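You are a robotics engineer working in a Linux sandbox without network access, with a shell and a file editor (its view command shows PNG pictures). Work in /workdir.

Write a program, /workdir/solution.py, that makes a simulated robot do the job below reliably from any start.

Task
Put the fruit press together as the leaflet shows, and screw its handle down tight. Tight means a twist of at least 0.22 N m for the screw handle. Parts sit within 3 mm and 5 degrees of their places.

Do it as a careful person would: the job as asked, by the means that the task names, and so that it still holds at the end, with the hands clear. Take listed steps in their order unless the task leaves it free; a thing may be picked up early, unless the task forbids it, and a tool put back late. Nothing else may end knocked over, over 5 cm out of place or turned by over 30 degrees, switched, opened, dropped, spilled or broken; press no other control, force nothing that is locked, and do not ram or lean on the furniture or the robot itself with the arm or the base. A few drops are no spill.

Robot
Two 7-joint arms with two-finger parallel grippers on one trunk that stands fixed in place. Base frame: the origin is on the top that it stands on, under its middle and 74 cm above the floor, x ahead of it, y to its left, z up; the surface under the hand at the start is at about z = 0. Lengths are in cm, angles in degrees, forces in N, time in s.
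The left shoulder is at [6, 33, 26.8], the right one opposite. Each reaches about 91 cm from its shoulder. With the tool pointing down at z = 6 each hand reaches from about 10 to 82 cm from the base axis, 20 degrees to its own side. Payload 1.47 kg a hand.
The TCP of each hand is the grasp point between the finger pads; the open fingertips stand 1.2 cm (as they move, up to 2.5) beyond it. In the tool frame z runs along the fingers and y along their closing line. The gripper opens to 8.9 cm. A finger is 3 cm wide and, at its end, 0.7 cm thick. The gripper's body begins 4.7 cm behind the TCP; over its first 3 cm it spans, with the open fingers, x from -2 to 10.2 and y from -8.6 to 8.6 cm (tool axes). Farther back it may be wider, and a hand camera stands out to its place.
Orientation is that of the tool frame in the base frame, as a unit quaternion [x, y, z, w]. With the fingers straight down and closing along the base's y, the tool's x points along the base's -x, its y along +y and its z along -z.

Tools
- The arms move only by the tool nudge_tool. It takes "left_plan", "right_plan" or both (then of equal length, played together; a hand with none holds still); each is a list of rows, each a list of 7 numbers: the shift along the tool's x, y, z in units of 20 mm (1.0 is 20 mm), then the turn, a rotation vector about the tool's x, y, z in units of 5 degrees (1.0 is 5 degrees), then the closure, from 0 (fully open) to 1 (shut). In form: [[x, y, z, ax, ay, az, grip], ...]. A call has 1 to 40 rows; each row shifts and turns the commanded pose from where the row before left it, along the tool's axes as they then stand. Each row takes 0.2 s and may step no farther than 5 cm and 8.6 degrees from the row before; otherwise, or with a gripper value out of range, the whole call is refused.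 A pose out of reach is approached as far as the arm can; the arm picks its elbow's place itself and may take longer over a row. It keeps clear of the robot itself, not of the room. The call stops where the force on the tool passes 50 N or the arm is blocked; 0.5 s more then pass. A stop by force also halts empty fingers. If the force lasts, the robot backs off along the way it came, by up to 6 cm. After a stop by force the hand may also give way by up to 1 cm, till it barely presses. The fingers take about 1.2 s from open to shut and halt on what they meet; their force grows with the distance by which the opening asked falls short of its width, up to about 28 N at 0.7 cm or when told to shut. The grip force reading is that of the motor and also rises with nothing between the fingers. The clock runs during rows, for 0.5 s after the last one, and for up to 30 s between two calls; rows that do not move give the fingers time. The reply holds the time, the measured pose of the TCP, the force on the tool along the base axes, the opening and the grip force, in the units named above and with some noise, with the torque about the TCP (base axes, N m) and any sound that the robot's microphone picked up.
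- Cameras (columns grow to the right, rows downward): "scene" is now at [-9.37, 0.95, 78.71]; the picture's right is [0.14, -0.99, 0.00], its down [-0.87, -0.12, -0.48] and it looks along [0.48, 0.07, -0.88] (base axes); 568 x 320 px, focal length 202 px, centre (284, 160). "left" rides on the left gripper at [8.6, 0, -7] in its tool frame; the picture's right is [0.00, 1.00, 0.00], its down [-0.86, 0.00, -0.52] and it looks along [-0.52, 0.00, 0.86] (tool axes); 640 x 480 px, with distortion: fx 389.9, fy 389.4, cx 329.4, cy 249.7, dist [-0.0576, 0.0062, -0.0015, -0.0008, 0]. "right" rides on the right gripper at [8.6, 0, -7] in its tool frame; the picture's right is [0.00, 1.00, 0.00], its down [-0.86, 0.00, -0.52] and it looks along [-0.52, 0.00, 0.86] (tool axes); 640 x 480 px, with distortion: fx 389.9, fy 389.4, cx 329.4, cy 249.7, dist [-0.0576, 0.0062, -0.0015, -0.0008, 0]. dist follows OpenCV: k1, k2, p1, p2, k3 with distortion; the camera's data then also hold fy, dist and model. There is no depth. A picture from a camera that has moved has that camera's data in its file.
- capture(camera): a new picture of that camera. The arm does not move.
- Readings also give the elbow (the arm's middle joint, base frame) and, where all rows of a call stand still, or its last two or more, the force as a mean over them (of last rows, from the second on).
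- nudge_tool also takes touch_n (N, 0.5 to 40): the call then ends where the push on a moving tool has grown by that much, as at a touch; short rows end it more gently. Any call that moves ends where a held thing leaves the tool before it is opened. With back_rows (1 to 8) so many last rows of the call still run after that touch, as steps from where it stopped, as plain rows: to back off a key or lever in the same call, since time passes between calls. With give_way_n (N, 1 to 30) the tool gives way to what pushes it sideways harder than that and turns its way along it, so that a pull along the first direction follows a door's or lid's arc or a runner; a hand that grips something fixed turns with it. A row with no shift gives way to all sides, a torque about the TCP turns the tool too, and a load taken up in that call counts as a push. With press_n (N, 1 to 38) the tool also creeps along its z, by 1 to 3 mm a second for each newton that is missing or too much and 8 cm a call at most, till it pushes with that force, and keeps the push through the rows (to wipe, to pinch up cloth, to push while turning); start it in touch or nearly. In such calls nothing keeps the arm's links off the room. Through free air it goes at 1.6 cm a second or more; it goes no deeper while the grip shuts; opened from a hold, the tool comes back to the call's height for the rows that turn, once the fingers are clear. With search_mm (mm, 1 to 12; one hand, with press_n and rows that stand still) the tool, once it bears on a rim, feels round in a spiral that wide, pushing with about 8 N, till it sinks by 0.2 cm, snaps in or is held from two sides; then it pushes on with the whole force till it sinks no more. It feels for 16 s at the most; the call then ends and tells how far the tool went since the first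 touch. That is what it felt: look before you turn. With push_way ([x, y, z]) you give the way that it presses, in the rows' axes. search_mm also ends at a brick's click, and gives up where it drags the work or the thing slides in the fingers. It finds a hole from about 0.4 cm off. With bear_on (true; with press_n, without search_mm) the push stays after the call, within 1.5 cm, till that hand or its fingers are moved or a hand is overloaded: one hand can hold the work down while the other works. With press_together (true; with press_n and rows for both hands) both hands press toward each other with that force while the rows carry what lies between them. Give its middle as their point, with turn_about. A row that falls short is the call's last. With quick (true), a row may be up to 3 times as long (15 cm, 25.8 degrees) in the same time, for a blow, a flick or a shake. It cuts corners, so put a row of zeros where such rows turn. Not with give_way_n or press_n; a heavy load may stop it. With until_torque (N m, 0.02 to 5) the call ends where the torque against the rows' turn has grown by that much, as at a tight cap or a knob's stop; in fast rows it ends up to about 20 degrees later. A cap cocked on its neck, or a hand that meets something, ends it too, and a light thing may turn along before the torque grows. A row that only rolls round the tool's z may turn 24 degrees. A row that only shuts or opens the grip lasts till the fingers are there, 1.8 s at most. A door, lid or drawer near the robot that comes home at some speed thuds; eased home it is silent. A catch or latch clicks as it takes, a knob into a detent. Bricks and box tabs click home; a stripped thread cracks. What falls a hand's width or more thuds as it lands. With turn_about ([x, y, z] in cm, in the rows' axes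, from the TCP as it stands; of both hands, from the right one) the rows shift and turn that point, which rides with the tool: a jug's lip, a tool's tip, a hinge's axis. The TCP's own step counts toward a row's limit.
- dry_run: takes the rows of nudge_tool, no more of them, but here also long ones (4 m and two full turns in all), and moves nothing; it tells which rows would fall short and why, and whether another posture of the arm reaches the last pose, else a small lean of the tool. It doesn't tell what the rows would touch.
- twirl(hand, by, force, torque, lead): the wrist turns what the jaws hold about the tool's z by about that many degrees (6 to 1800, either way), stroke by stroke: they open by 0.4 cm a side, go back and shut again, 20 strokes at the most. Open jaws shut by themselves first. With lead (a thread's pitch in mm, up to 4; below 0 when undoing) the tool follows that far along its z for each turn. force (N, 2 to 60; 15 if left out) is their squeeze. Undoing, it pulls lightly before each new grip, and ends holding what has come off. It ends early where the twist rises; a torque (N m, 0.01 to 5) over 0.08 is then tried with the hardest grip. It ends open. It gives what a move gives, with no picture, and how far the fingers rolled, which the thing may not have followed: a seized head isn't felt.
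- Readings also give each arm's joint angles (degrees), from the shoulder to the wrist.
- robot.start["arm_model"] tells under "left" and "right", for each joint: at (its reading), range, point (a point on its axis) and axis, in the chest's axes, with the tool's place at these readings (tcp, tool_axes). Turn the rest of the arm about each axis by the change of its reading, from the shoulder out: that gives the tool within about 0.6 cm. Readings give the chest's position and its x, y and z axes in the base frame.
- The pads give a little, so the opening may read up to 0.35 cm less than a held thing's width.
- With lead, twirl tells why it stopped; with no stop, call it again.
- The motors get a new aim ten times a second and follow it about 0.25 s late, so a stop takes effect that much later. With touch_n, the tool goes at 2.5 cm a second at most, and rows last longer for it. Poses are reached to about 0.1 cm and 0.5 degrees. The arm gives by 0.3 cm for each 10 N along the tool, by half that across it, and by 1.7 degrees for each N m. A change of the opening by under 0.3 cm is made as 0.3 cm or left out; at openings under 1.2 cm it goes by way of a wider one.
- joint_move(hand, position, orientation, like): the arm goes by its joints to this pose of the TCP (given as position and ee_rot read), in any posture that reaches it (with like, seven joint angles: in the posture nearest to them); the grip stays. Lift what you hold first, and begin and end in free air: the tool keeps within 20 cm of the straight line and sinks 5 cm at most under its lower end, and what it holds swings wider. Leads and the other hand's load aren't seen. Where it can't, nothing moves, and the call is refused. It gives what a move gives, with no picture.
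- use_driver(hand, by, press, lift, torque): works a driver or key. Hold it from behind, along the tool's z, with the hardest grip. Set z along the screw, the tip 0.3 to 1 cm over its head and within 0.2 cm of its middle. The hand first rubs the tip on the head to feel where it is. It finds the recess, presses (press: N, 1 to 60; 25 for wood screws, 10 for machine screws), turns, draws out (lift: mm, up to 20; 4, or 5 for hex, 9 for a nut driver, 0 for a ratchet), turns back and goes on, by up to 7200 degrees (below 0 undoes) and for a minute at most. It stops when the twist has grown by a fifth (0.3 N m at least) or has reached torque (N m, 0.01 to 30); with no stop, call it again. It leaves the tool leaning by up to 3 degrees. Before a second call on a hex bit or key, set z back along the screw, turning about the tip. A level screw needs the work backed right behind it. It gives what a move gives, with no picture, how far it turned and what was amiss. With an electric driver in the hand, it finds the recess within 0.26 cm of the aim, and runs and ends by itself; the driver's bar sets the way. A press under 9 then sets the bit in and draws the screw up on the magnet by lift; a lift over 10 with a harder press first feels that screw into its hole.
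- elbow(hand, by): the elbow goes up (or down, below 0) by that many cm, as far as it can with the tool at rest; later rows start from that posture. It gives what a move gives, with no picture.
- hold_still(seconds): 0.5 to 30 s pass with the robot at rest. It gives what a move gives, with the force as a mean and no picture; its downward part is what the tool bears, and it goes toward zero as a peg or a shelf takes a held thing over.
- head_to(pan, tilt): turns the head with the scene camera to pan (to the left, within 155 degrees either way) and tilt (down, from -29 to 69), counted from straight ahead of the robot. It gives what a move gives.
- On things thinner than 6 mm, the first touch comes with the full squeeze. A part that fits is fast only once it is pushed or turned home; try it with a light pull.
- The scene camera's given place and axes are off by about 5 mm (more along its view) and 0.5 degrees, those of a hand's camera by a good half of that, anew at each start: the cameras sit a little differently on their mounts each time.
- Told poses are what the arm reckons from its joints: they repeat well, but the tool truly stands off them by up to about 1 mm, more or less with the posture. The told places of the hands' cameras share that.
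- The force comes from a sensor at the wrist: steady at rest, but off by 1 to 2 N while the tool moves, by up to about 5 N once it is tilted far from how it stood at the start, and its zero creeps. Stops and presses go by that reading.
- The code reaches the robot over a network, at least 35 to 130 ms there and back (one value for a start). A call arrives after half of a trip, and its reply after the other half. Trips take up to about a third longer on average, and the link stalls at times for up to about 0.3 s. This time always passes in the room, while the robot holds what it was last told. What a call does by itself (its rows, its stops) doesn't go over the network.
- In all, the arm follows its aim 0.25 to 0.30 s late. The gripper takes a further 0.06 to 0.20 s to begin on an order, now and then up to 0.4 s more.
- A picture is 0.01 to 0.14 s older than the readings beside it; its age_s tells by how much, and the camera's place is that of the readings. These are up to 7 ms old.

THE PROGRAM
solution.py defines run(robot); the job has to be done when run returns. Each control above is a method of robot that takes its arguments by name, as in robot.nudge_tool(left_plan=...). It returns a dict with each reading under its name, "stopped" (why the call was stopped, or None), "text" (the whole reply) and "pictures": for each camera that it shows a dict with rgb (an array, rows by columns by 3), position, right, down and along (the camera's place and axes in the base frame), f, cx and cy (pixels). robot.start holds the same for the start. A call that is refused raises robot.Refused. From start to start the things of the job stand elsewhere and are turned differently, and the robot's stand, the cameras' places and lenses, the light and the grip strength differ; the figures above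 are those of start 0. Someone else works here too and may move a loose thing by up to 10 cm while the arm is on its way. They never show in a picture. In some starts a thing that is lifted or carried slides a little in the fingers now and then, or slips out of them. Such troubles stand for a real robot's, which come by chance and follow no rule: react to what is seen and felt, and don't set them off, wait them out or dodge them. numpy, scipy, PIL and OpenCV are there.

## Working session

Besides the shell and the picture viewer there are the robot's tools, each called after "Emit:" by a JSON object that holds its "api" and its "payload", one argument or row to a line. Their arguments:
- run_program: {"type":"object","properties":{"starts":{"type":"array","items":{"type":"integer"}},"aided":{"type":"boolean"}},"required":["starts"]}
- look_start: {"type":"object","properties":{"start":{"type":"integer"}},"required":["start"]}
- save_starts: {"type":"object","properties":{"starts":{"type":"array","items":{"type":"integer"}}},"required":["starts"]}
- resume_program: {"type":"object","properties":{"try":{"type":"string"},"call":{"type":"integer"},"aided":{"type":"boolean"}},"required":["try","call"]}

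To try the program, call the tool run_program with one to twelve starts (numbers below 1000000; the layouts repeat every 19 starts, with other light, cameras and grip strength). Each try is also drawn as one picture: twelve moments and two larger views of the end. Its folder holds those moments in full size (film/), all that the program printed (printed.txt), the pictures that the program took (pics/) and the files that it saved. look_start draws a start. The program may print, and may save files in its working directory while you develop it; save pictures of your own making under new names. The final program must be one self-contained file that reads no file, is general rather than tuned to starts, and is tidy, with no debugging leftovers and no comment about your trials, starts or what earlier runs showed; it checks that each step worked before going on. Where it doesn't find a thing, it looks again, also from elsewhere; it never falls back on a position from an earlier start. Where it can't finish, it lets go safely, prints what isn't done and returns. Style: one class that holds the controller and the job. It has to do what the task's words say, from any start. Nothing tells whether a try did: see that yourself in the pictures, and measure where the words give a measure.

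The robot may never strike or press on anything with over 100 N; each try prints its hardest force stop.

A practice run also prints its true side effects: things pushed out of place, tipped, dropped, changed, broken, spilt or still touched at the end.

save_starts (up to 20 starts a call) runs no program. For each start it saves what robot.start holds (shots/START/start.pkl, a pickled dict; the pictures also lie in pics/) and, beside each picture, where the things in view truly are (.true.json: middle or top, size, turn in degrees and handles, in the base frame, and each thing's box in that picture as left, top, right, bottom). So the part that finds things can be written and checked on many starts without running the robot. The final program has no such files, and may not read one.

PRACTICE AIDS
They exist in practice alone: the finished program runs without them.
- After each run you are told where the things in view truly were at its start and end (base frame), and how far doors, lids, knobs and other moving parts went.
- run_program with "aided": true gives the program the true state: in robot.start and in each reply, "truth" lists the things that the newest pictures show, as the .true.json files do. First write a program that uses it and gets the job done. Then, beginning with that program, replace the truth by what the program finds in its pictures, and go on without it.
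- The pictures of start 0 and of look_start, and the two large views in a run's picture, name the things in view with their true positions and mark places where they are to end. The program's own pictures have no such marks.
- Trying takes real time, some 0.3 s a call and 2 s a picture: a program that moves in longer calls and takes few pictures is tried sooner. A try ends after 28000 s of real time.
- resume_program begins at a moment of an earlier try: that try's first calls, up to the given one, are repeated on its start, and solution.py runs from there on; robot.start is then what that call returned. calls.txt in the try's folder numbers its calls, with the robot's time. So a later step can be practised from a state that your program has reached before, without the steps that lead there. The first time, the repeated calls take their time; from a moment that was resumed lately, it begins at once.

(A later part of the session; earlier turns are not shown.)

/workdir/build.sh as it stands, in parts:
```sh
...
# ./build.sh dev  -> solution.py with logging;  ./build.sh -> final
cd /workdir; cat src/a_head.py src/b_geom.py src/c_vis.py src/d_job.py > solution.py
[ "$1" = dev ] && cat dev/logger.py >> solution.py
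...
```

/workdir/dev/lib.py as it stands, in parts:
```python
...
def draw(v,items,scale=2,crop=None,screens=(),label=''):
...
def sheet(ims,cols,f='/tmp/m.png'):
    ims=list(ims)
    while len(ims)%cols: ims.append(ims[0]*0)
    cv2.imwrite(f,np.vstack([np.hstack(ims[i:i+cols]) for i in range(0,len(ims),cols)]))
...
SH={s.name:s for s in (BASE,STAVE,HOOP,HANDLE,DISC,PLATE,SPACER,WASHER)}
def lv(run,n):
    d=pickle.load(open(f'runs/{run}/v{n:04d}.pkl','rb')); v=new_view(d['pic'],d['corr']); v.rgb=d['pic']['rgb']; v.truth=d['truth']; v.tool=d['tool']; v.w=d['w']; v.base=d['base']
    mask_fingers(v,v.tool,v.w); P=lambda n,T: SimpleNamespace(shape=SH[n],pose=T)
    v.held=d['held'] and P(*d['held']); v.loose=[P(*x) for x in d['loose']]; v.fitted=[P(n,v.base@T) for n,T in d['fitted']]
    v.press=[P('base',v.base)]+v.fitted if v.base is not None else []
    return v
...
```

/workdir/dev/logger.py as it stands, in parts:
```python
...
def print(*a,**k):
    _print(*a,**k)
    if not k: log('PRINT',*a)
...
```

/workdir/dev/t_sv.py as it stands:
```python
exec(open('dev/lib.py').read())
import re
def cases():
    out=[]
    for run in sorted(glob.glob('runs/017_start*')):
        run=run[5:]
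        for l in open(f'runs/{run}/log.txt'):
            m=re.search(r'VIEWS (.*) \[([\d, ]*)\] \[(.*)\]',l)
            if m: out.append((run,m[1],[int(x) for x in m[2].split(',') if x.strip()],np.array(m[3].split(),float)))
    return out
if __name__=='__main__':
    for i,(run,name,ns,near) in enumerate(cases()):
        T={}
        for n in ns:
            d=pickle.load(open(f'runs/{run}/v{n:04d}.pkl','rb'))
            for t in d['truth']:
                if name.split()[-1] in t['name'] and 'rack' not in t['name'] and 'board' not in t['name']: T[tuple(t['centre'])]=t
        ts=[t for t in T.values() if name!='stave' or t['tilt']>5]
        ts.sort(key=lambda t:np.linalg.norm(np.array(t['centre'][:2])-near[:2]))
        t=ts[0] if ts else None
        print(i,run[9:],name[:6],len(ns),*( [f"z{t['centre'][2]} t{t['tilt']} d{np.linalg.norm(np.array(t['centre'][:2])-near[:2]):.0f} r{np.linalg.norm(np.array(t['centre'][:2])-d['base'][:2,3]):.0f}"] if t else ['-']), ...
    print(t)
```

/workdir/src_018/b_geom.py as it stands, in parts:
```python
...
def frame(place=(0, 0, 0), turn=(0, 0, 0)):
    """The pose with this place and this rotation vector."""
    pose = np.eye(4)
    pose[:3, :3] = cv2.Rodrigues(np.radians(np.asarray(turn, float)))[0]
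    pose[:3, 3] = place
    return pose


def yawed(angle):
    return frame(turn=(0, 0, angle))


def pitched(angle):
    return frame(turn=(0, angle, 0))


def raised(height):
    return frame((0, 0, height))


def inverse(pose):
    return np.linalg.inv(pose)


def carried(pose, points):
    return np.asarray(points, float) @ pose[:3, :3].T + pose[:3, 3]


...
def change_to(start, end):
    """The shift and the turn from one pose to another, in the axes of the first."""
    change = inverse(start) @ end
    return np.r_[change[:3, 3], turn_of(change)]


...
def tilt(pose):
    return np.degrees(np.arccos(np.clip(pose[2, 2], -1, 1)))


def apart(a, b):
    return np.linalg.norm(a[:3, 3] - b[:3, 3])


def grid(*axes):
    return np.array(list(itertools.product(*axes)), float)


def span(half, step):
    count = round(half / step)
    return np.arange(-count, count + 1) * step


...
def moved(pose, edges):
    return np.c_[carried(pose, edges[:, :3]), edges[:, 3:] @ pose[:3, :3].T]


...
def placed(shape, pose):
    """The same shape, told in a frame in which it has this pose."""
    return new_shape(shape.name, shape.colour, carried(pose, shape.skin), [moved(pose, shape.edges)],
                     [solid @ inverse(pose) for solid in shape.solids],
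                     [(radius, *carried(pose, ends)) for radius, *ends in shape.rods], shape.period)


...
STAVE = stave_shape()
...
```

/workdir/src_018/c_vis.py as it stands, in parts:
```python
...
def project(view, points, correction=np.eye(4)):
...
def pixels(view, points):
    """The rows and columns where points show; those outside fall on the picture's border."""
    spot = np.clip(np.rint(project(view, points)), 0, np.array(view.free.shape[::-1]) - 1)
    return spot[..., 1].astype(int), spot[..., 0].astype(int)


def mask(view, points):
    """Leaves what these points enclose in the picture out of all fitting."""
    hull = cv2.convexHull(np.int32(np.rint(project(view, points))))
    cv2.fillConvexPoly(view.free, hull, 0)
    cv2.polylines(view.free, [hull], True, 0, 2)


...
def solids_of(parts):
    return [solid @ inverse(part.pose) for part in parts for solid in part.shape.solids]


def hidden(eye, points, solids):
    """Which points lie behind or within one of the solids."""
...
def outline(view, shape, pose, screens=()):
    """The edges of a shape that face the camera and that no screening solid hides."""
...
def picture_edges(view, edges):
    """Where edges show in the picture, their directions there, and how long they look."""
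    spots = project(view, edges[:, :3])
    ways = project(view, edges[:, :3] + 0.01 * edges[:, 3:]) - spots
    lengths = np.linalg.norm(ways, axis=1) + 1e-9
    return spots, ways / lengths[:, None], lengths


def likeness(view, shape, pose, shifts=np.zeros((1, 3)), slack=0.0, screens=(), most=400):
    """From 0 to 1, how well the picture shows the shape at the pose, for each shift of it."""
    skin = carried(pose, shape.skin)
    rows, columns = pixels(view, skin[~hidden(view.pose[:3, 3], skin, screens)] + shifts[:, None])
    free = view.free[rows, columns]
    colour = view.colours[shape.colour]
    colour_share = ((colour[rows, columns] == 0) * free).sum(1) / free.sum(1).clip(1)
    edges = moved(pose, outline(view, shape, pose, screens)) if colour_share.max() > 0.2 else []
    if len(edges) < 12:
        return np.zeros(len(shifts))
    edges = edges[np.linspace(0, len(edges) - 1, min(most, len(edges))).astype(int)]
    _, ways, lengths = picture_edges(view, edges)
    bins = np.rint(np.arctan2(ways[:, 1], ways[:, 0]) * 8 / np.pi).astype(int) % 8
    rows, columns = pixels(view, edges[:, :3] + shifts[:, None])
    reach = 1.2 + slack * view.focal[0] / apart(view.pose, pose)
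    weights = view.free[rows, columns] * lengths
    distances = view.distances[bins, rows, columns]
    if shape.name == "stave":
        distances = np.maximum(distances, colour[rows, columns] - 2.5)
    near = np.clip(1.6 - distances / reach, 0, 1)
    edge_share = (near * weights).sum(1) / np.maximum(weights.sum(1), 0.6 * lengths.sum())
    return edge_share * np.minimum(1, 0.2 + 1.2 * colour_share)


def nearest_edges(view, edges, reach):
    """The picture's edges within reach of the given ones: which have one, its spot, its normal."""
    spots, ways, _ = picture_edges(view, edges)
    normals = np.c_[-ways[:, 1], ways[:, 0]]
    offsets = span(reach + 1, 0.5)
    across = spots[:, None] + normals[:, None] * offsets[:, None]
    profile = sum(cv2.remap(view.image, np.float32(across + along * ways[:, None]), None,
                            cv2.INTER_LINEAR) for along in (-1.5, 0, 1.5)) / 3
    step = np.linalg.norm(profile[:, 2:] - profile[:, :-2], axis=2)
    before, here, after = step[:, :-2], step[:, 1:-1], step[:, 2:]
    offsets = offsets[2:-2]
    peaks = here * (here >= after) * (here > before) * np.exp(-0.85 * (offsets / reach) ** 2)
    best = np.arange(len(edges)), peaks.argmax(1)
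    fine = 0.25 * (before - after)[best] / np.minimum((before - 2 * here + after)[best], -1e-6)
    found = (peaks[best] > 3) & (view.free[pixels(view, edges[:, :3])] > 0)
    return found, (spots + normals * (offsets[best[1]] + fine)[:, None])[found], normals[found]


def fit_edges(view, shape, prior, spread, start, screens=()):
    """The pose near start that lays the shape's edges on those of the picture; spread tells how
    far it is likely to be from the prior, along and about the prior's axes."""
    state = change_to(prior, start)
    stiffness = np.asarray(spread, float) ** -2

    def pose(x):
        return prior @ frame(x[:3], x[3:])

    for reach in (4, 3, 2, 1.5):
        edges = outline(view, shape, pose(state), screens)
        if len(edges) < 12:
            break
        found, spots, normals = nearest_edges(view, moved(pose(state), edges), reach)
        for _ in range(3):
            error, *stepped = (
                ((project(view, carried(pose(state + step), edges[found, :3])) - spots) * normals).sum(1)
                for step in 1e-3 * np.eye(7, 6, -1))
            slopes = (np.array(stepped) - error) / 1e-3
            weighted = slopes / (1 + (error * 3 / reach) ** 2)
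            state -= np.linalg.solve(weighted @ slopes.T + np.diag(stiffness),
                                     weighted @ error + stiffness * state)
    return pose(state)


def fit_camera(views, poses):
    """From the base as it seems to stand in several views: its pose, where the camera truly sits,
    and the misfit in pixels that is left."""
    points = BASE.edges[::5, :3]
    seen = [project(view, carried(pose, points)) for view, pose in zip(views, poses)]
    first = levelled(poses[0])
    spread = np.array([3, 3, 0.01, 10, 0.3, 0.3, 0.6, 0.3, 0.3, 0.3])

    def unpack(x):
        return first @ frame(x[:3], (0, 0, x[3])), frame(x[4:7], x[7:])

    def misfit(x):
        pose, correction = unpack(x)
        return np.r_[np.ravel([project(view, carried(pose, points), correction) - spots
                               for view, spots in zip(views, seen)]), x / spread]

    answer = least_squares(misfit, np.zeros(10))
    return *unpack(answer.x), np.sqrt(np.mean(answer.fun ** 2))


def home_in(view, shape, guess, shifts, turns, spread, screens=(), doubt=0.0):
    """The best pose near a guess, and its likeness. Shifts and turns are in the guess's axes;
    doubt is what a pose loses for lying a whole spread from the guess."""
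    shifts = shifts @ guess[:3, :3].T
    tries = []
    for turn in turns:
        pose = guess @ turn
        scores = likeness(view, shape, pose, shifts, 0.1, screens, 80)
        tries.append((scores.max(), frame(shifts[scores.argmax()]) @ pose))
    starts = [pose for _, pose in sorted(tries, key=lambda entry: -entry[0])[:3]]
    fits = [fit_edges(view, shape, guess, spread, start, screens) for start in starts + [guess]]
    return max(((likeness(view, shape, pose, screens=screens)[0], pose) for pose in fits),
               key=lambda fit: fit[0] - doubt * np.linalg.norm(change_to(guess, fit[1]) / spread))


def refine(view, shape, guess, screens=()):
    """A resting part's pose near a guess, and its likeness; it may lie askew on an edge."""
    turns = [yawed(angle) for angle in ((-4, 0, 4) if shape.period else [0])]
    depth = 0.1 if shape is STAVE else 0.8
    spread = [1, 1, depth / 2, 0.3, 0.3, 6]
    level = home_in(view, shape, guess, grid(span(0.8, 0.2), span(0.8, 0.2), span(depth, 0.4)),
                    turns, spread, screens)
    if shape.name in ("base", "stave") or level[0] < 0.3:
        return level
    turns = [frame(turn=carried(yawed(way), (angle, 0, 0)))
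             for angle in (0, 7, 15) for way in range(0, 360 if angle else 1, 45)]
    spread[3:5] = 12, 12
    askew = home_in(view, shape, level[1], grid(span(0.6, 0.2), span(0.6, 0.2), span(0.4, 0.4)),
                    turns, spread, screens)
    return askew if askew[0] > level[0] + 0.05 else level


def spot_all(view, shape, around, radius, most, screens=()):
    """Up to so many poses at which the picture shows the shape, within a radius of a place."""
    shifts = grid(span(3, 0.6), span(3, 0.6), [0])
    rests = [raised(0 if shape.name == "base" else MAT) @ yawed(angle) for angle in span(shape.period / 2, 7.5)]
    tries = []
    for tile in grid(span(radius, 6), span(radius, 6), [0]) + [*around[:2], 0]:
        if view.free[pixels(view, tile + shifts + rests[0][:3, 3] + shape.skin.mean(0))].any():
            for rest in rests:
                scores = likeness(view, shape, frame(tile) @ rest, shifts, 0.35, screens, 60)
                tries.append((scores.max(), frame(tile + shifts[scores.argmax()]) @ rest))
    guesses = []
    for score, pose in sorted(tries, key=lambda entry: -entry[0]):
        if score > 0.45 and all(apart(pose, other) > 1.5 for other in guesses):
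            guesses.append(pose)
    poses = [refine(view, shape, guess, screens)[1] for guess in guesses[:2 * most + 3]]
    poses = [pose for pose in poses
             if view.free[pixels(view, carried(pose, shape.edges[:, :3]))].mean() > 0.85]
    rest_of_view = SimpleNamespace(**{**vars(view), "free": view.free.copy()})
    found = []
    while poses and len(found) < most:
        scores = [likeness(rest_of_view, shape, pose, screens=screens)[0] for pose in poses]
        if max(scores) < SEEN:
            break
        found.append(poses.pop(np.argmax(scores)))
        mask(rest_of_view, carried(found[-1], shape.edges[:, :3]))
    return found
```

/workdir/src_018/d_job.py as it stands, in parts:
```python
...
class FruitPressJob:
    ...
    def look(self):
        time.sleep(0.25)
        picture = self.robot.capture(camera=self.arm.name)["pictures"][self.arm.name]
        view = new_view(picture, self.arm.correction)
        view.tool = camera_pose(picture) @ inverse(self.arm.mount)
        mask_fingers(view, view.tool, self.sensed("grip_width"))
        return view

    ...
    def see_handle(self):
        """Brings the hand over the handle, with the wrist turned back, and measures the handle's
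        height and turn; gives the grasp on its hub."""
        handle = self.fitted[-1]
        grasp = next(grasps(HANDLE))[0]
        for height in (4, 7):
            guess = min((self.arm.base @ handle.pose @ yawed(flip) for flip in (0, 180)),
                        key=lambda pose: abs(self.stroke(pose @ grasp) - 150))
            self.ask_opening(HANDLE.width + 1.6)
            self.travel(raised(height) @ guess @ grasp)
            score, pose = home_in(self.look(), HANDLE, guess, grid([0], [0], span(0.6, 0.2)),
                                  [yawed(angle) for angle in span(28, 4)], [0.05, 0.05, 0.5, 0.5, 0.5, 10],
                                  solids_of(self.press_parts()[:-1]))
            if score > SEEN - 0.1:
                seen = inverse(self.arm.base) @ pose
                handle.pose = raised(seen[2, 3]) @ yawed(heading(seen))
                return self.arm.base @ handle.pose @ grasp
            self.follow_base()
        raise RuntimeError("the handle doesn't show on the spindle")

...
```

View /tmp/m.png

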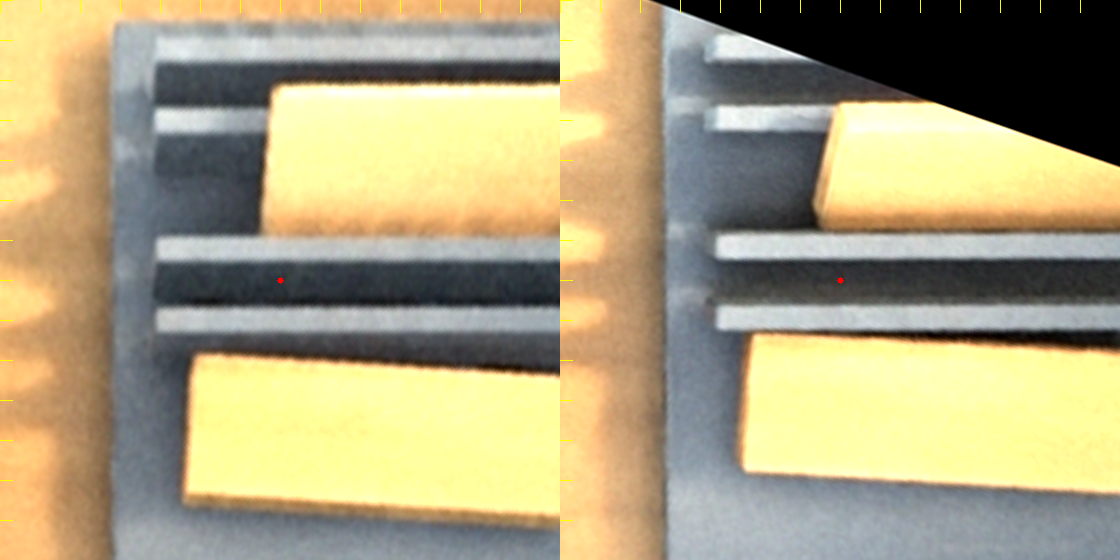

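```bash
cd /workdir
python3 - <<'E'
import re
s=open('src/c_vis.py').read()
old=s[s.index('def likeness('):s.index('def nearest_edges(')]
new='''def evidence(view, shape, pose, shifts, slack, screens, most):
    """For each shift of the pose: the shares of the shape's edges that the picture bears out and
    that are in sight at all, and the same for its colour."""
    skin = carried(pose, shape.skin)
    rows, columns = pixels(view, skin[~hidden(view.pose[:3, 3], skin, screens)] + shifts[:, None])
    free = view.free[rows, columns]
    colour = view.colours[shape.colour]
    coloured = ((colour[rows, columns] == 0) * free).sum(1)
    edges = moved(pose, outline(view, shape, pose, screens))
    if len(edges) < 12:
        return np.zeros((4, len(shifts)))
    edges = edges[np.linspace(0, len(edges) - 1, min(most, len(edges))).astype(int)]
    _, ways, lengths = picture_edges(view, edges)
    bins = np.rint(np.arctan2(ways[:, 1], ways[:, 0]) * 8 / np.pi).astype(int) % 8
    rows, columns = pixels(view, edges[:, :3] + shifts[:, None])
    reach = 1.2 + slack * view.focal[0] / apart(view.pose, pose)
    weights = view.free[rows, columns] * lengths / lengths.sum()
    distances = view.distances[bins, rows, columns]
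    if shape.name == "stave":
        distances = np.maximum(distances, colour[rows, columns] - 2.5)
    near = np.clip(1.6 - distances / reach, 0, 1)
    return (near * weights).sum(1), weights.sum(1), coloured, free.sum(1)


def likeness(views, shape, pose, shifts=np.zeros((1, 3)), slack=0.0, screens=(), most=400):
    """From 0 to 1, how well the pictures show the shape at the pose, for each shift of it."""
    edges, in_sight, coloured, skin = np.sum(
        [evidence(view, shape, pose, shifts, slack, screens, most) for view in views], 0)
    return edges / in_sight.clip(0.6 * len(views) ** 0.75) * np.minimum(1, 0.2 + 1.2 * coloured / skin.clip(1))


'''
s=s.replace(old,new)
old=s[s.index('def fit_edges('):s.index('def fit_camera(')]
new='''def fit_edges(views, shape, prior, spread, start, screens=()):
    """The pose near start that lays the shape's edges on those of the pictures; spread tells how
    far it is likely to be from the prior, along and about the prior's axes."""
    state = change_to(prior, start)
    stiffness = np.asarray(spread, float) ** -2

    def pose(x):
        return prior @ frame(x[:3], x[3:])

    def misfit(x):
        return np.concatenate([((project(view, carried(pose(x), points)) - spots) * normals).sum(1)
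                               for view, points, spots, normals in matches])

    for reach in (4, 3, 2, 1.5):
        matches = []
        for view in views:
            edges = outline(view, shape, pose(state), screens)
            if len(edges) >= 12:
                found, spots, normals = nearest_edges(view, moved(pose(state), edges), reach)
                matches.append((view, edges[found, :3], spots, normals))
        for _ in range(3 if matches else 0):
            error, *stepped = (misfit(state + step) for step in 1e-3 * np.eye(7, 6, -1))
            slopes = (np.array(stepped) - error) / 1e-3
            weighted = slopes / (1 + (error * 3 / reach) ** 2)
            state -= np.linalg.solve(weighted @ slopes.T + np.diag(stiffness),
                                     weighted @ error + stiffness * state)
    return pose(state)


'''
s=s.replace(old,new)
s=s.replace('def home_in(view, shape','def home_in(views, shape').replace('scores = likeness(view, shape, pose, shifts, 0.1, screens, 80)','scores = likeness(views, shape, pose, shifts, 0.1, screens, 80)')
s=s.replace('fits = [fit_edges(view, shape','fits = [fit_edges(views, shape').replace('return max(((likeness(view, shape','return max(((likeness(views, shape')
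s=s.replace('level = home_in(view,','level = home_in([view],').replace('askew = home_in(view,','askew = home_in([view],')
s=s.replace('scores = likeness(view, shape, frame(tile)','scores = likeness([view], shape, frame(tile)').replace('[likeness(rest_of_view,','[likeness([rest_of_view],')
open('src/c_vis.py','w').write(s)
d=open('src/d_job.py').read()
d=d.replace('home_in(view,','home_in([view],').replace('home_in(\n            view,','home_in(\n            [view],').replace('home_in(self.look(),','home_in([self.look()],')
open('src/d_job.py','w').write(d)
E
grep -n "home_in(\|likeness(" -A1 src/d_job.py | grep -v "^--" | cut -c1-120
cat > dev/askew.py <<'E'
def attitudes(shape):
    """Turns, in coarse steps, that cover all the ways in which a shape may lie."""
    spins = range(0, shape.period or 1, 45 if shape is STAVE else 15)
    for slope in np.arange(0, 91 if shape.reversible else 181, 22.5):
        count = max(1, round(24 * np.sin(np.radians(slope))))
        for way, spin in itertools.product(np.arange(count) * 360 / count, spins):
            if slope != 90 or way < 180 or not shape.reversible:
                yield yawed(way) @ pitched(slope) @ yawed(spin)

def likely_places(views, shape, places, most):
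    hole = {"hoop": 5.5, "stave": 0.4}.get(shape.name, 1.0)
    reach = {"hoop": 5.5, "stave": 2.0}.get(shape.name, 1.5)
    good = seen = 0
    for view in views:
        spots = pixels(view, places)
        scale = view.focal[0] / np.linalg.norm(places - view.pose[:3, 3], axis=1)
        free = view.free[spots]
        good = good + free * (view.colours[shape.colour][spots] < hole * scale) * (view.distances.min(0)[spots] < reach * scale)
        seen = seen + free
    return places[(good >= 2) & (good == seen)]

def settle(views, shape, guess, screens=()):
    """The pose near a coarse guess, in any attitude, and its likeness; shape is told about its middle."""
    for step, turn, slack in ((0.5, 10, 0.35), (0.25, 5, 0.15)):
        shifts = grid(*[span(2 * step, step)] * 3)
        for axis in np.eye(3):
            tries = []
            for pose in (guess @ frame(turn=axis * angle) for angle in (0, -turn, turn)):
                scores = likeness(views, shape, pose, shifts, slack, (), 50)
                tries.append((scores.max(), frame(shifts[scores.argmax()]) @ pose))
            guess = max(tries, key=lambda entry: entry[0])[1]
    for _ in range(2):
        guess = fit_edges(views, shape, guess, [1, 1, 1, 10, 10, 10], guess, screens)
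    return likeness(views, shape, guess, screens=screens)[0], guess

def spot_fallen(views, shape, around, radius, screens=(), top=12, log=None):
    middle = raised(shape.height / 2)
    centred = placed(shape, inverse(middle))
    places = grid(span(radius, 0.8), span(radius, 0.8), np.arange(0.5, 13, 0.8)) + [*around[:2], 0]
    places = likely_places(views, shape, places, 0)
    tiles = np.unique(places // 10, axis=0)
    tries = []
    for turn in attitudes(shape):
        low = carried(turn, centred.edges[:, :3])[:, 2].min()
        for tile in tiles:
            here = places[(places // 10 == tile).all(1) & (places[:, 2] + low > -0.6) & (places[:, 2] + low < 5.5)]
            if len(here):
                scores = likeness(views, centred, frame(here.mean(0)) @ turn, here - here.mean(0), 0.5, (), 40)
                tries.append((scores.max(), frame(here[scores.argmax()]) @ turn))
    tries.sort(key=lambda e: -e[0])
    if log is not None: log.update(places=len(places), tiles=len(tiles), tries=tries)
    fits = [settle(views, centred, pose, screens) for _, pose in tries[:top]]
    return [(s, p @ inverse(middle)) for s, p in fits]
E
cat > dev/t_ask.py <<'E'
exec(open('dev/t_sv.py').read().split("if __name__")[0]); exec(open('dev/askew.py').read())
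for s in SH.values(): s.reversible=s.name in ('stave','spacer block','washer','handle')
C=cases(); out={}
for i in eval(sys.argv[1]):
    run,name,ns,near=C[i]; sh=SH[name]; V=[lv(run,n) for n in ns]; v=V[0]
    parts=v.press+v.loose
    for w in V:
        for p in parts:
            if p.shape.colour==sh.colour: mask(w,carried(p.pose,p.shape.edges[:,:3]))
    T={tuple(t['centre']):t for w in V for t in w.truth if name.split()[-1] in t['name'] and 'rack' not in t['name'] and 'board' not in t['name']}
    T=[t for t in T.values() if all(np.linalg.norm(carried(p.pose,(0,0,sh.height/2))-t['centre'])>1 for p in parts if p.shape is sh)]
    t0=time.process_time(); L={}; fits=spot_fallen(V,sh,near,20,solids_of(parts),log=L); dt=time.process_time()-t0
    def err(p):
        c=carried(p,(0,0,sh.height/2))
        if not T: return 99,0
        t=min(T,key=lambda t:np.linalg.norm(c-t['centre'])); a=abs(tilt(p)-t['tilt'])
        return np.linalg.norm(c-t['centre']), min(a,abs(180-tilt(p)-t['tilt'])) if sh.reversible else a
    k=int(np.argmax([f[0] for f in fits])) if fits else None
    wrong=[s for s,p in fits if err(p)[0]>1.5]
    print(i,name[:6],f"pl{L['places']} {dt:.0f}s",*([f"k{k} s{fits[k][0]:.2f} e{err(fits[k][1])[0]:.1f}/{err(fits[k][1])[1]:.0f} t{tilt(fits[k][1]):.0f} w{max(wrong+[0]):.2f}"] if fits else []),'n',len(T),flush=True)
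    out[i]=fits
pickle.dump(out,open(f'/tmp/ask{sys.argv[2] if len(sys.argv)>2 else 0}.pkl','wb'))
E
export OMP_NUM_THREADS=1 OPENBLAS_NUM_THREADS=1; (timeout 500 python3 dev/t_ask.py "[10,19,28,35]" 0 > /tmp/o0 &  timeout 500 python3 dev/t_ask.py "[36,37,55,57]" 1 > /tmp/o1; wait); cat /tmp/o0 /tmp/o1
```

```text
238:            score, pose = home_in([view], BASE, guess, grid(span(1.8, 0.2), span(1.8, 0.2), span(0.8, 0.8)),
239-                                  [yawed(angle) for angle in (-3, 0, 3)], [1, 1, 1, 1, 1, 5])
373:        score, pose = home_in(
374-            [view], placed(self.held.shape, hold), pads, grid(span(0.8, 0.2), [0], np.arange(-0.4, 1.3, 0.2)),
379:        score, base = home_in(
380-            [view], BASE, self.arm.base, grid(span(0.6, 0.2), span(0.6, 0.2), [0]), [np.eye(4)],
471:            score, pose = home_in([view], shape, place, grid(span(0.2, 0.2), span(0.2, 0.2), np.arange(0, 2.3, 0.2))
472-                                  [np.eye(4)], [0.3, 0.3, 0.5, 3, 3, 3], screens, doubt=0.01)
519:            score, pose = home_in([self.look()], HANDLE, guess, grid([0], [0], span(0.6, 0.2)),
520-                                  [yawed(angle) for angle in span(28, 4)], [0.05, 0.05, 0.5, 0.5, 0.5, 10],
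10 stave pl11636 39s k7 s0.85 e0.1/0 t90 w0.42 n 2
19 stave pl11221 35s k8 s0.81 e0.1/0 t90 w0.38 n 2
28 stave pl14216 46s k2 s0.78 e0.1/0 t90 w0.49 n 6
35 stave pl13872 43s k2 s0.88 e0.1/1 t91 w0.42 n 1
36 stave pl17185 52s k10 s0.86 e0.0/0 t90 w0.41 n 2
37 stave pl16514 50s k10 s0.90 e0.1/0 t90 w0.50 n 3
55 stave pl8136 30s k0 s0.80 e0.1/0 t90 w0.47 n 1
57 stave pl9318 32s k0 s0.77 e0.1/0 t90 w0.39 n 3
```

```bash
cd /workdir; python3 - <<'E'
s=open('dev/askew.py').read()
s=s.replace("""    fits = [settle(views, centred, pose, screens) for _, pose in tries[:top]]
""","""    guesses = []
    for _, pose in tries:
        if len(guesses) < top and sum(apart(pose, other) < 3 for other in guesses) < 4:
            guesses.append(pose)
    fits = [settle(views, centred, pose, screens) for pose in guesses]
""").replace("top=12","top=16").replace("span(radius, 0.8), span(radius, 0.8), np.arange(0.5, 13, 0.8)","span(radius, 1), span(radius, 1), np.arange(0.5, 13, 1)")
open('dev/askew.py','w').write(s)
s=open('dev/t_ask.py').read()
s=s.replace("""f"k{k} s""","""f"k{min(j for j,f in enumerate(fits) if f[0]>fits[k][0]-0.05)} s""")
open('dev/t_ask.py','w').write(s)
E
export OMP_NUM_THREADS=1 OPENBLAS_NUM_THREADS=1; (python3 dev/t_ask.py "range(0,73,2)" 0 > /tmp/o0 2>&1 &  python3 dev/t_ask.py "range(1,73,2)" 1 > /tmp/o1 2>&1; wait); cat /tmp/o0 /tmp/o1 | sort -k2,2 -k1,1n | awk '{printf "%s | ", $0} NR%3==0{print ""}'
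```

```text
Still running in the background as job /tmp/bash_jobs.1000/4d959959d0e9 (pid 5834).
```

```bash
for i in $(seq 56); do [ -f /tmp/bash_jobs.1000/4d959959d0e9/rc ] && break; sleep 10; done; cat /tmp/o0 /tmp/o1 | sort -k2,2 -k1,1n | awk '{printf "%s | ", $0} NR%3==0{print ""}'
```

```text
8 handle pl641 42s k3 s0.41 e22.1/67 t67 w0.41 n 1 | 17 handle pl947 46s k0 s0.88 e0.1/1 t1 w0.47 n 1 | 25 handle pl727 41s k0 s0.87 e0.1/2 t2 w0.60 n 1 | 
34 handle pl995 41s k0 s0.71 e0.2/2 t19 w0.44 n 1 | 43 handle pl722 34s k0 s0.87 e0.1/1 t1 w0.66 n 1 | 53 handle pl1191 58s k0 s0.67 e0.2/4 t86 w0.47 n 1 | 
63 handle pl549 43s k7 s0.49 e20.3/35 t64 w0.49 n 1 | 72 handle pl728 46s k0 s0.86 e0.1/0 t2 w0.52 n 1 | 4 hoop pl13300 110s k1 s0.88 e0.1/0 t0 w0.34 n 1 | 
13 hoop pl14870 105s k4 s0.92 e0.1/0 t0 w0.42 n 1 | 21 hoop pl12762 101s k0 s0.79 e0.1/0 t29 w0.40 n 1 | 30 hoop pl14882 115s k0 s0.86 e0.1/0 t0 w0.24 n 1 | 
39 hoop pl16235 115s k0 s0.75 e0.2/0 t59 w0.46 n 1 | 49 hoop pl13676 115s k1 s0.74 e0.1/0 t35 w0.38 n 1 | 59 hoop pl17634 129s k0 s0.90 e0.2/0 t0 w0.30 n 1 | 
68 hoop pl15395 111s k0 s0.91 e0.2/1 t1 w0.32 n 1 | 3 pressi pl5630 19s k0 s0.83 e2.9/122 t151 w0.83 n 1 | 12 pressi pl7776 21s k0 s0.81 e2.8/180 t180 w0.81 n 1 | 
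20 pressi pl5127 19s k0 s0.91 e2.9/179 t179 w0.91 n 1 | 29 pressi pl7106 21s k0 s0.91 e2.8/180 t180 w0.91 n 1 | 38 pressi pl8299 23s k0 s0.74 e0.1/1 t105 w0.50 n 3 | 
48 pressi pl6221 19s k0 s0.88 e0.1/0 t28 w0.85 n 1 | 58 pressi pl6618 20s k0 s0.87 e2.8/140 t160 w0.87 n 1 | 67 pressi pl6582 21s k0 s0.93 e0.1/0 t6 w0.54 n 1 | 
0 sieve  pl4827 13s k0 s0.82 e0.2/0 t121 w0.57 n 1 | 26 sieve  pl4220 12s k0 s0.98 e0.3/1 t179 w0.67 n 1 | 44 sieve  pl3556 11s k1 s0.94 e1.7/179 t179 w0.94 n 1 | 
54 sieve  pl4232 12s k0 s0.59 e52.7/9 t155 w0.59 n 1 | 5 spacer pl5937 8s k0 s0.84 e0.1/1 t1 w0.51 n 1 | 6 spacer pl6300 9s k0 s0.90 e0.1/2 t2 w0.54 n 2 | 
14 spacer pl5411 8s k0 s0.95 e0.1/0 t0 w0.51 n 1 | 15 spacer pl5412 8s k0 s0.95 e0.1/0 t0 w0.61 n 2 | 22 spacer pl5501 8s k0 s0.93 e0.1/0 t90 w0.50 n 1 | 
23 spacer pl5697 8s k0 s0.90 e0.1/0 t90 w0.50 n 2 | 31 spacer pl8340 10s k0 s0.93 e0.1/1 t1 w0.47 n 1 | 32 spacer pl4158 7s k0 s0.93 e0.1/1 t1 w0.46 n 2 | 
40 spacer pl5715 9s k0 s0.91 e0.1/1 t1 w0.48 n 1 | 41 spacer pl6093 9s k0 s0.92 e0.1/1 t1 w0.43 n 2 | 50 spacer pl6979 9s k0 s0.91 e0.1/1 t1 w0.57 n 1 | 
51 spacer pl8803 10s k0 s0.92 e0.1/1 t1 w0.45 n 2 | 60 spacer pl6031 9s k0 s0.93 e0.1/0 t0 w0.45 n 1 | 61 spacer pl7131 10s k0 s0.93 e0.1/1 t22 w0.49 n 2 | 
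69 spacer pl4627 8s k0 s0.91 e0.1/1 t1 w0.55 n 1 | 70 spacer pl4806 7s k0 s0.94 e0.1/0 t0 w0.45 n 2 | 1 stave pl5205 22s k0 s0.82 e0.1/1 t1 w0.40 n 1 | 
2 stave pl5845 24s k0 s0.77 e0.2/0 t81 w0.24 n 6 | 9 stave pl9535 33s k0 s0.80 e0.1/0 t6 w0.50 n 1 | 10 stave pl6102 25s k0 s0.85 e0.1/0 t90 w0.29 n 2 | 
11 stave pl6568 25s k0 s0.82 e0.1/0 t0 w0.38 n 3 | 18 stave pl4946 23s k0 s0.83 e0.0/0 t0 w0.43 n 1 | 19 stave pl5885 23s k13 s0.95 e0.1/0 t10 w0.43 n 2 | 
27 stave pl6239 25s k0 s0.87 e0.1/0 t0 w0.36 n 1 | 28 stave pl7544 28s k0 s0.78 e0.1/0 t90 w0.47 n 6 | 35 stave pl7286 28s k0 s0.88 e0.1/1 t91 w0.41 n 1 | 
36 stave pl9025 32s k0 s0.88 e0.1/0 t90 w0.47 n 2 | 37 stave pl8662 32s k0 s0.90 e0.1/0 t90 w0.53 n 3 | 45 stave pl4001 18s k0 s0.85 e0.1/0 t0 w0.30 n 1 | 
46 stave pl5516 23s k0 s0.84 e0.1/1 t91 w0.35 n 2 | 47 stave pl6035 24s k0 s0.84 e0.1/1 t91 w0.31 n 3 | 55 stave pl4279 20s k0 s0.80 e0.1/0 t90 w0.50 n 1 | 
56 stave pl3053 16s k1 s0.76 e0.1/0 t67 w0.38 n 2 | 57 stave pl4885 22s k2 s0.77 e0.1/0 t90 w0.44 n 3 | 64 stave pl7803 28s k1 s0.48 e21.9/35 t44 w0.48 n 1 | 
65 stave pl8807 31s k0 s0.84 e0.1/0 t79 w0.42 n 2 | 66 stave pl5986 25s k0 s0.80 e0.2/0 t90 w0.49 n 3 | 7 washer pl2685 6s k0 s0.90 e0.1/3 t3 w0.80 n 1 | 
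16 washer pl2881 6s k0 s0.93 e0.1/1 t1 w0.60 n 1 | 24 washer pl3117 6s k0 s0.90 e0.1/1 t1 w0.76 n 1 | 33 washer pl1537 5s k0 s0.82 e0.2/0 t20 w0.43 n 1 | 
42 washer pl279 3s k0 s0.92 e0.1/4 t4 w0.19 n 1 | 52 washer pl96 1s k0 s0.66 e0.2/1 t91 w0.20 n 1 | 62 washer pl3911 7s k0 s0.91 e0.2/1 t1 w0.51 n 1 | 
71 washer pl1472 5s k0 s0.81 e0.2/0 t0 w0.57 n 1 | 
```

```bash
cd /workdir
cat > /tmp/a.py <<'E'
exec(open('dev/t_sv.py').read().split("if __name__")[0]); exec(open('dev/askew.py').read())
run,name,ns,near=cases()[64]; sh=SH[name]; V=[lv(run,n) for n in ns]; v=V[0]
for w in V:
    for p in v.press+v.loose:
        if p.shape.colour==sh.colour: mask(w,carried(p.pose,p.shape.edges[:,:3]))
sheet([cv2.resize(draw(w,[],1),(400,300),interpolation=cv2.INTER_AREA) for w in V],4)
E
python3 /tmp/a.py
```

```text
(no output)
```

View /tmp/m.png

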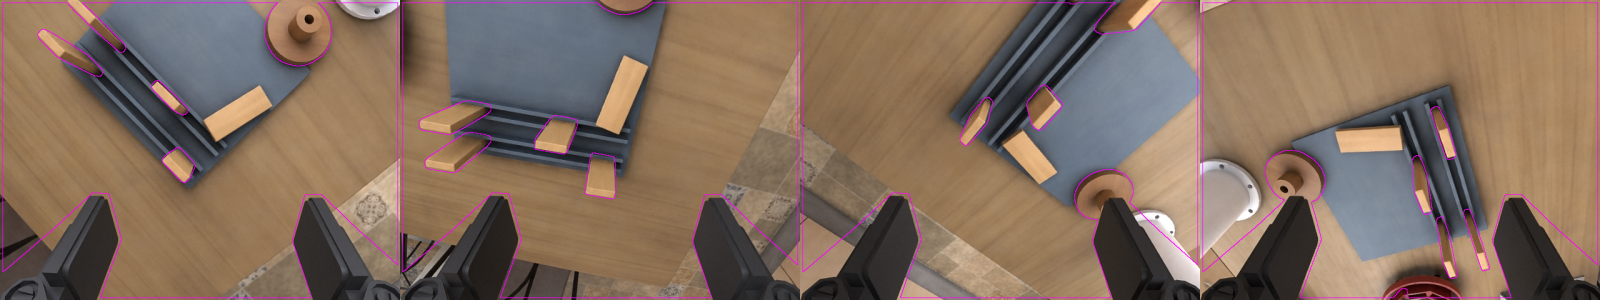

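```bash
cd /workdir; cat >> /tmp/a.py <<'E'
t=[t for t in v.truth if 'stave' in t['name'] and t['tilt']>50][0]; c=np.array(t['centre']); print(t)
L={}; fits=spot_fallen(V,sh,c,3,(),log=L,top=4); print(L['places'])
for s,p in L['tries'][:4]: print(f'{s:.2f}',p[:3,3]-c,p[:3,2],p[:3,1])
for s,p in fits: print(f'{s:.2f}',carried(p,(0,0,5))-c,p[:3,2])
for w in V:
    sp=pixels(w,c[None]); print(w.free[sp],w.colours['wood'][sp],w.distances.min(0)[sp]*np.linalg.norm(c-w.pose[:3,3])/390)
E
python3 /tmp/a.py
```

```text
{'name': 'basket stave', 'centre': [34.7, 36.3, 2.3], 'size': [3.6, 1.0, 10.0], 'yaw': -97.0, 'tilt': 101, 'foot_top_z': [0.8, 3.8]}Traceback (most recent call last):
  File "/tmp/a.py", line 8, in <module>
    L={}; fits=spot_fallen(V,sh,c,3,(),log=L,top=4); print(L['places'])
               ~~~~~~~~~~~^^^^^^^^^^^^^^^^^^^^^^^^^
  File "<string>", line 43, in spot_fallen
  File "<string>", line 4, in attitudes
AttributeError: 'types.SimpleNamespace' object has no attribute 'reversible'
```

```bash
cd /workdir; sed -i 's/^run,name,ns,near=cases/STAVE.reversible=True; run,name,ns,near=cases/' /tmp/a.py; python3 /tmp/a.py
```

```text
{'name': 'basket stave', 'centre': [34.7, 36.3, 2.3], 'size': [3.6, 1.0, 10.0], 'yaw': -97.0, 'tilt': 101, 'foot_top_z': [0.8, 3.8]}
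294
0.95 [ 0.   0.  -0.8] [1. 0. 0.] [-0.  0.  1.]
0.94 [ 0.   0.  -0.8] [-0.966  0.259  0.   ] [ 0. -0.  1.]
0.90 [ 0.   0.  -0.8] [1. 0. 0.] [-0.    -0.707  0.707]
0.90 [0.  0.  0.2] [0.924 0.    0.383] [-0.383  0.     0.924]
0.88 [-0.    -0.09  -0.014] [ 0.973 -0.132  0.191]
0.88 [ 0.001 -0.09  -0.011] [-0.973  0.131 -0.191]
0.88 [ 0.    -0.09  -0.016] [ 0.973 -0.132  0.191]
0.88 [ 0.    -0.09  -0.014] [ 0.973 -0.131  0.191]
[1] [0.] [0.089]
[1] [0.] [0.121]
[1] [0.] [0.265]
[1] [0.] [0.179]
```

```bash
cd /workdir; sed -i 's/spot_fallen(V,sh,c,3,(),log=L,top=4)/spot_fallen(V,sh,near,20,solids_of(v.press+v.loose),log=L,top=4)/' /tmp/a.py; python3 /tmp/a.py | head -10; python3 -c "
exec(open('dev/t_sv.py').read().split('if __name__')[0]); print(cases()[64])"
```

```text
{'name': 'basket stave', 'centre': [34.7, 36.3, 2.3], 'size': [3.6, 1.0, 10.0], 'yaw': -97.0, 'tilt': 101, 'foot_top_z': [0.8, 3.8]}
7803
0.97 [ 1.57 19.54  3.2 ] [ 0.523 -0.476  0.707] [0.107 0.859 0.5  ]
0.96 [ 6.57 18.54  5.2 ] [-0.601 -0.372  0.707] [0.053 0.864 0.5  ]
0.96 [20.57 18.54  4.2 ] [ 0.523 -0.476  0.707] [0.107 0.859 0.5  ]
0.96 [22.57 19.54  5.2 ] [-0.194 -0.68   0.707] [0.817 0.287 0.5  ]
0.33 [ 1.495 19.839  2.498] [ 0.535 -0.44   0.721]
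0.45 [ 7.57  18.265  5.3  ] [-0.797 -0.315  0.515]
0.39 [20.547 19.222  3.555] [ 0.336 -0.647  0.684]
0.26 [23.139 18.793  5.713] [-0.258 -0.58   0.772]
('017_start68', 'stave', [120, 123, 126, 129], array([40.27, 35.84,  3.  ]))
```

```bash
cd /workdir; cat > /tmp/a.py <<'E'
exec(open('dev/t_sv.py').read().split("if __name__")[0])
def edges(rgb,k):
    def slopes(blur):
        image = cv2.GaussianBlur(np.sqrt(rgb + 20), (0, 0), blur)
        return np.array([cv2.Sobel(image, cv2.CV_32F, *order, scale=300) for order in ((1, 0), (0, 1))])
    fine, wide = slopes(1.3), slopes(4)
    fine *= np.clip(1 - 0.9 * (fine * wide).sum(0) / ((fine * fine).sum(0) + 1), 0, 1)
    strength = np.hypot(*fine)
    gx, gy = np.take_along_axis(fine, strength.argmax(2)[None, ..., None], 3)[..., 0]
    least = k*max(50, 3.0 * np.percentile(strength.max(2), 35))
    return cv2.Canny(np.int16(gx), np.int16(gy), least, 1.5 * least, L2gradient=True) > 0
ims=[]
for c,j in ((64,1),(28,0),(66,2)):
    run,name,ns,near=cases()[c]; v=lv(run,ns[j]); im=(v.rgb[...,::-1]*0.6).astype(np.uint8)
    im[edges(v.rgb.astype(np.float32),1)]=(255,0,0); im[edges(v.rgb.astype(np.float32),2)]=(0,255,0); ims.append(im[:400,60:580])
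sheet(ims,3)
E
python3 /tmp/a.py
```

```text
(no output)
```

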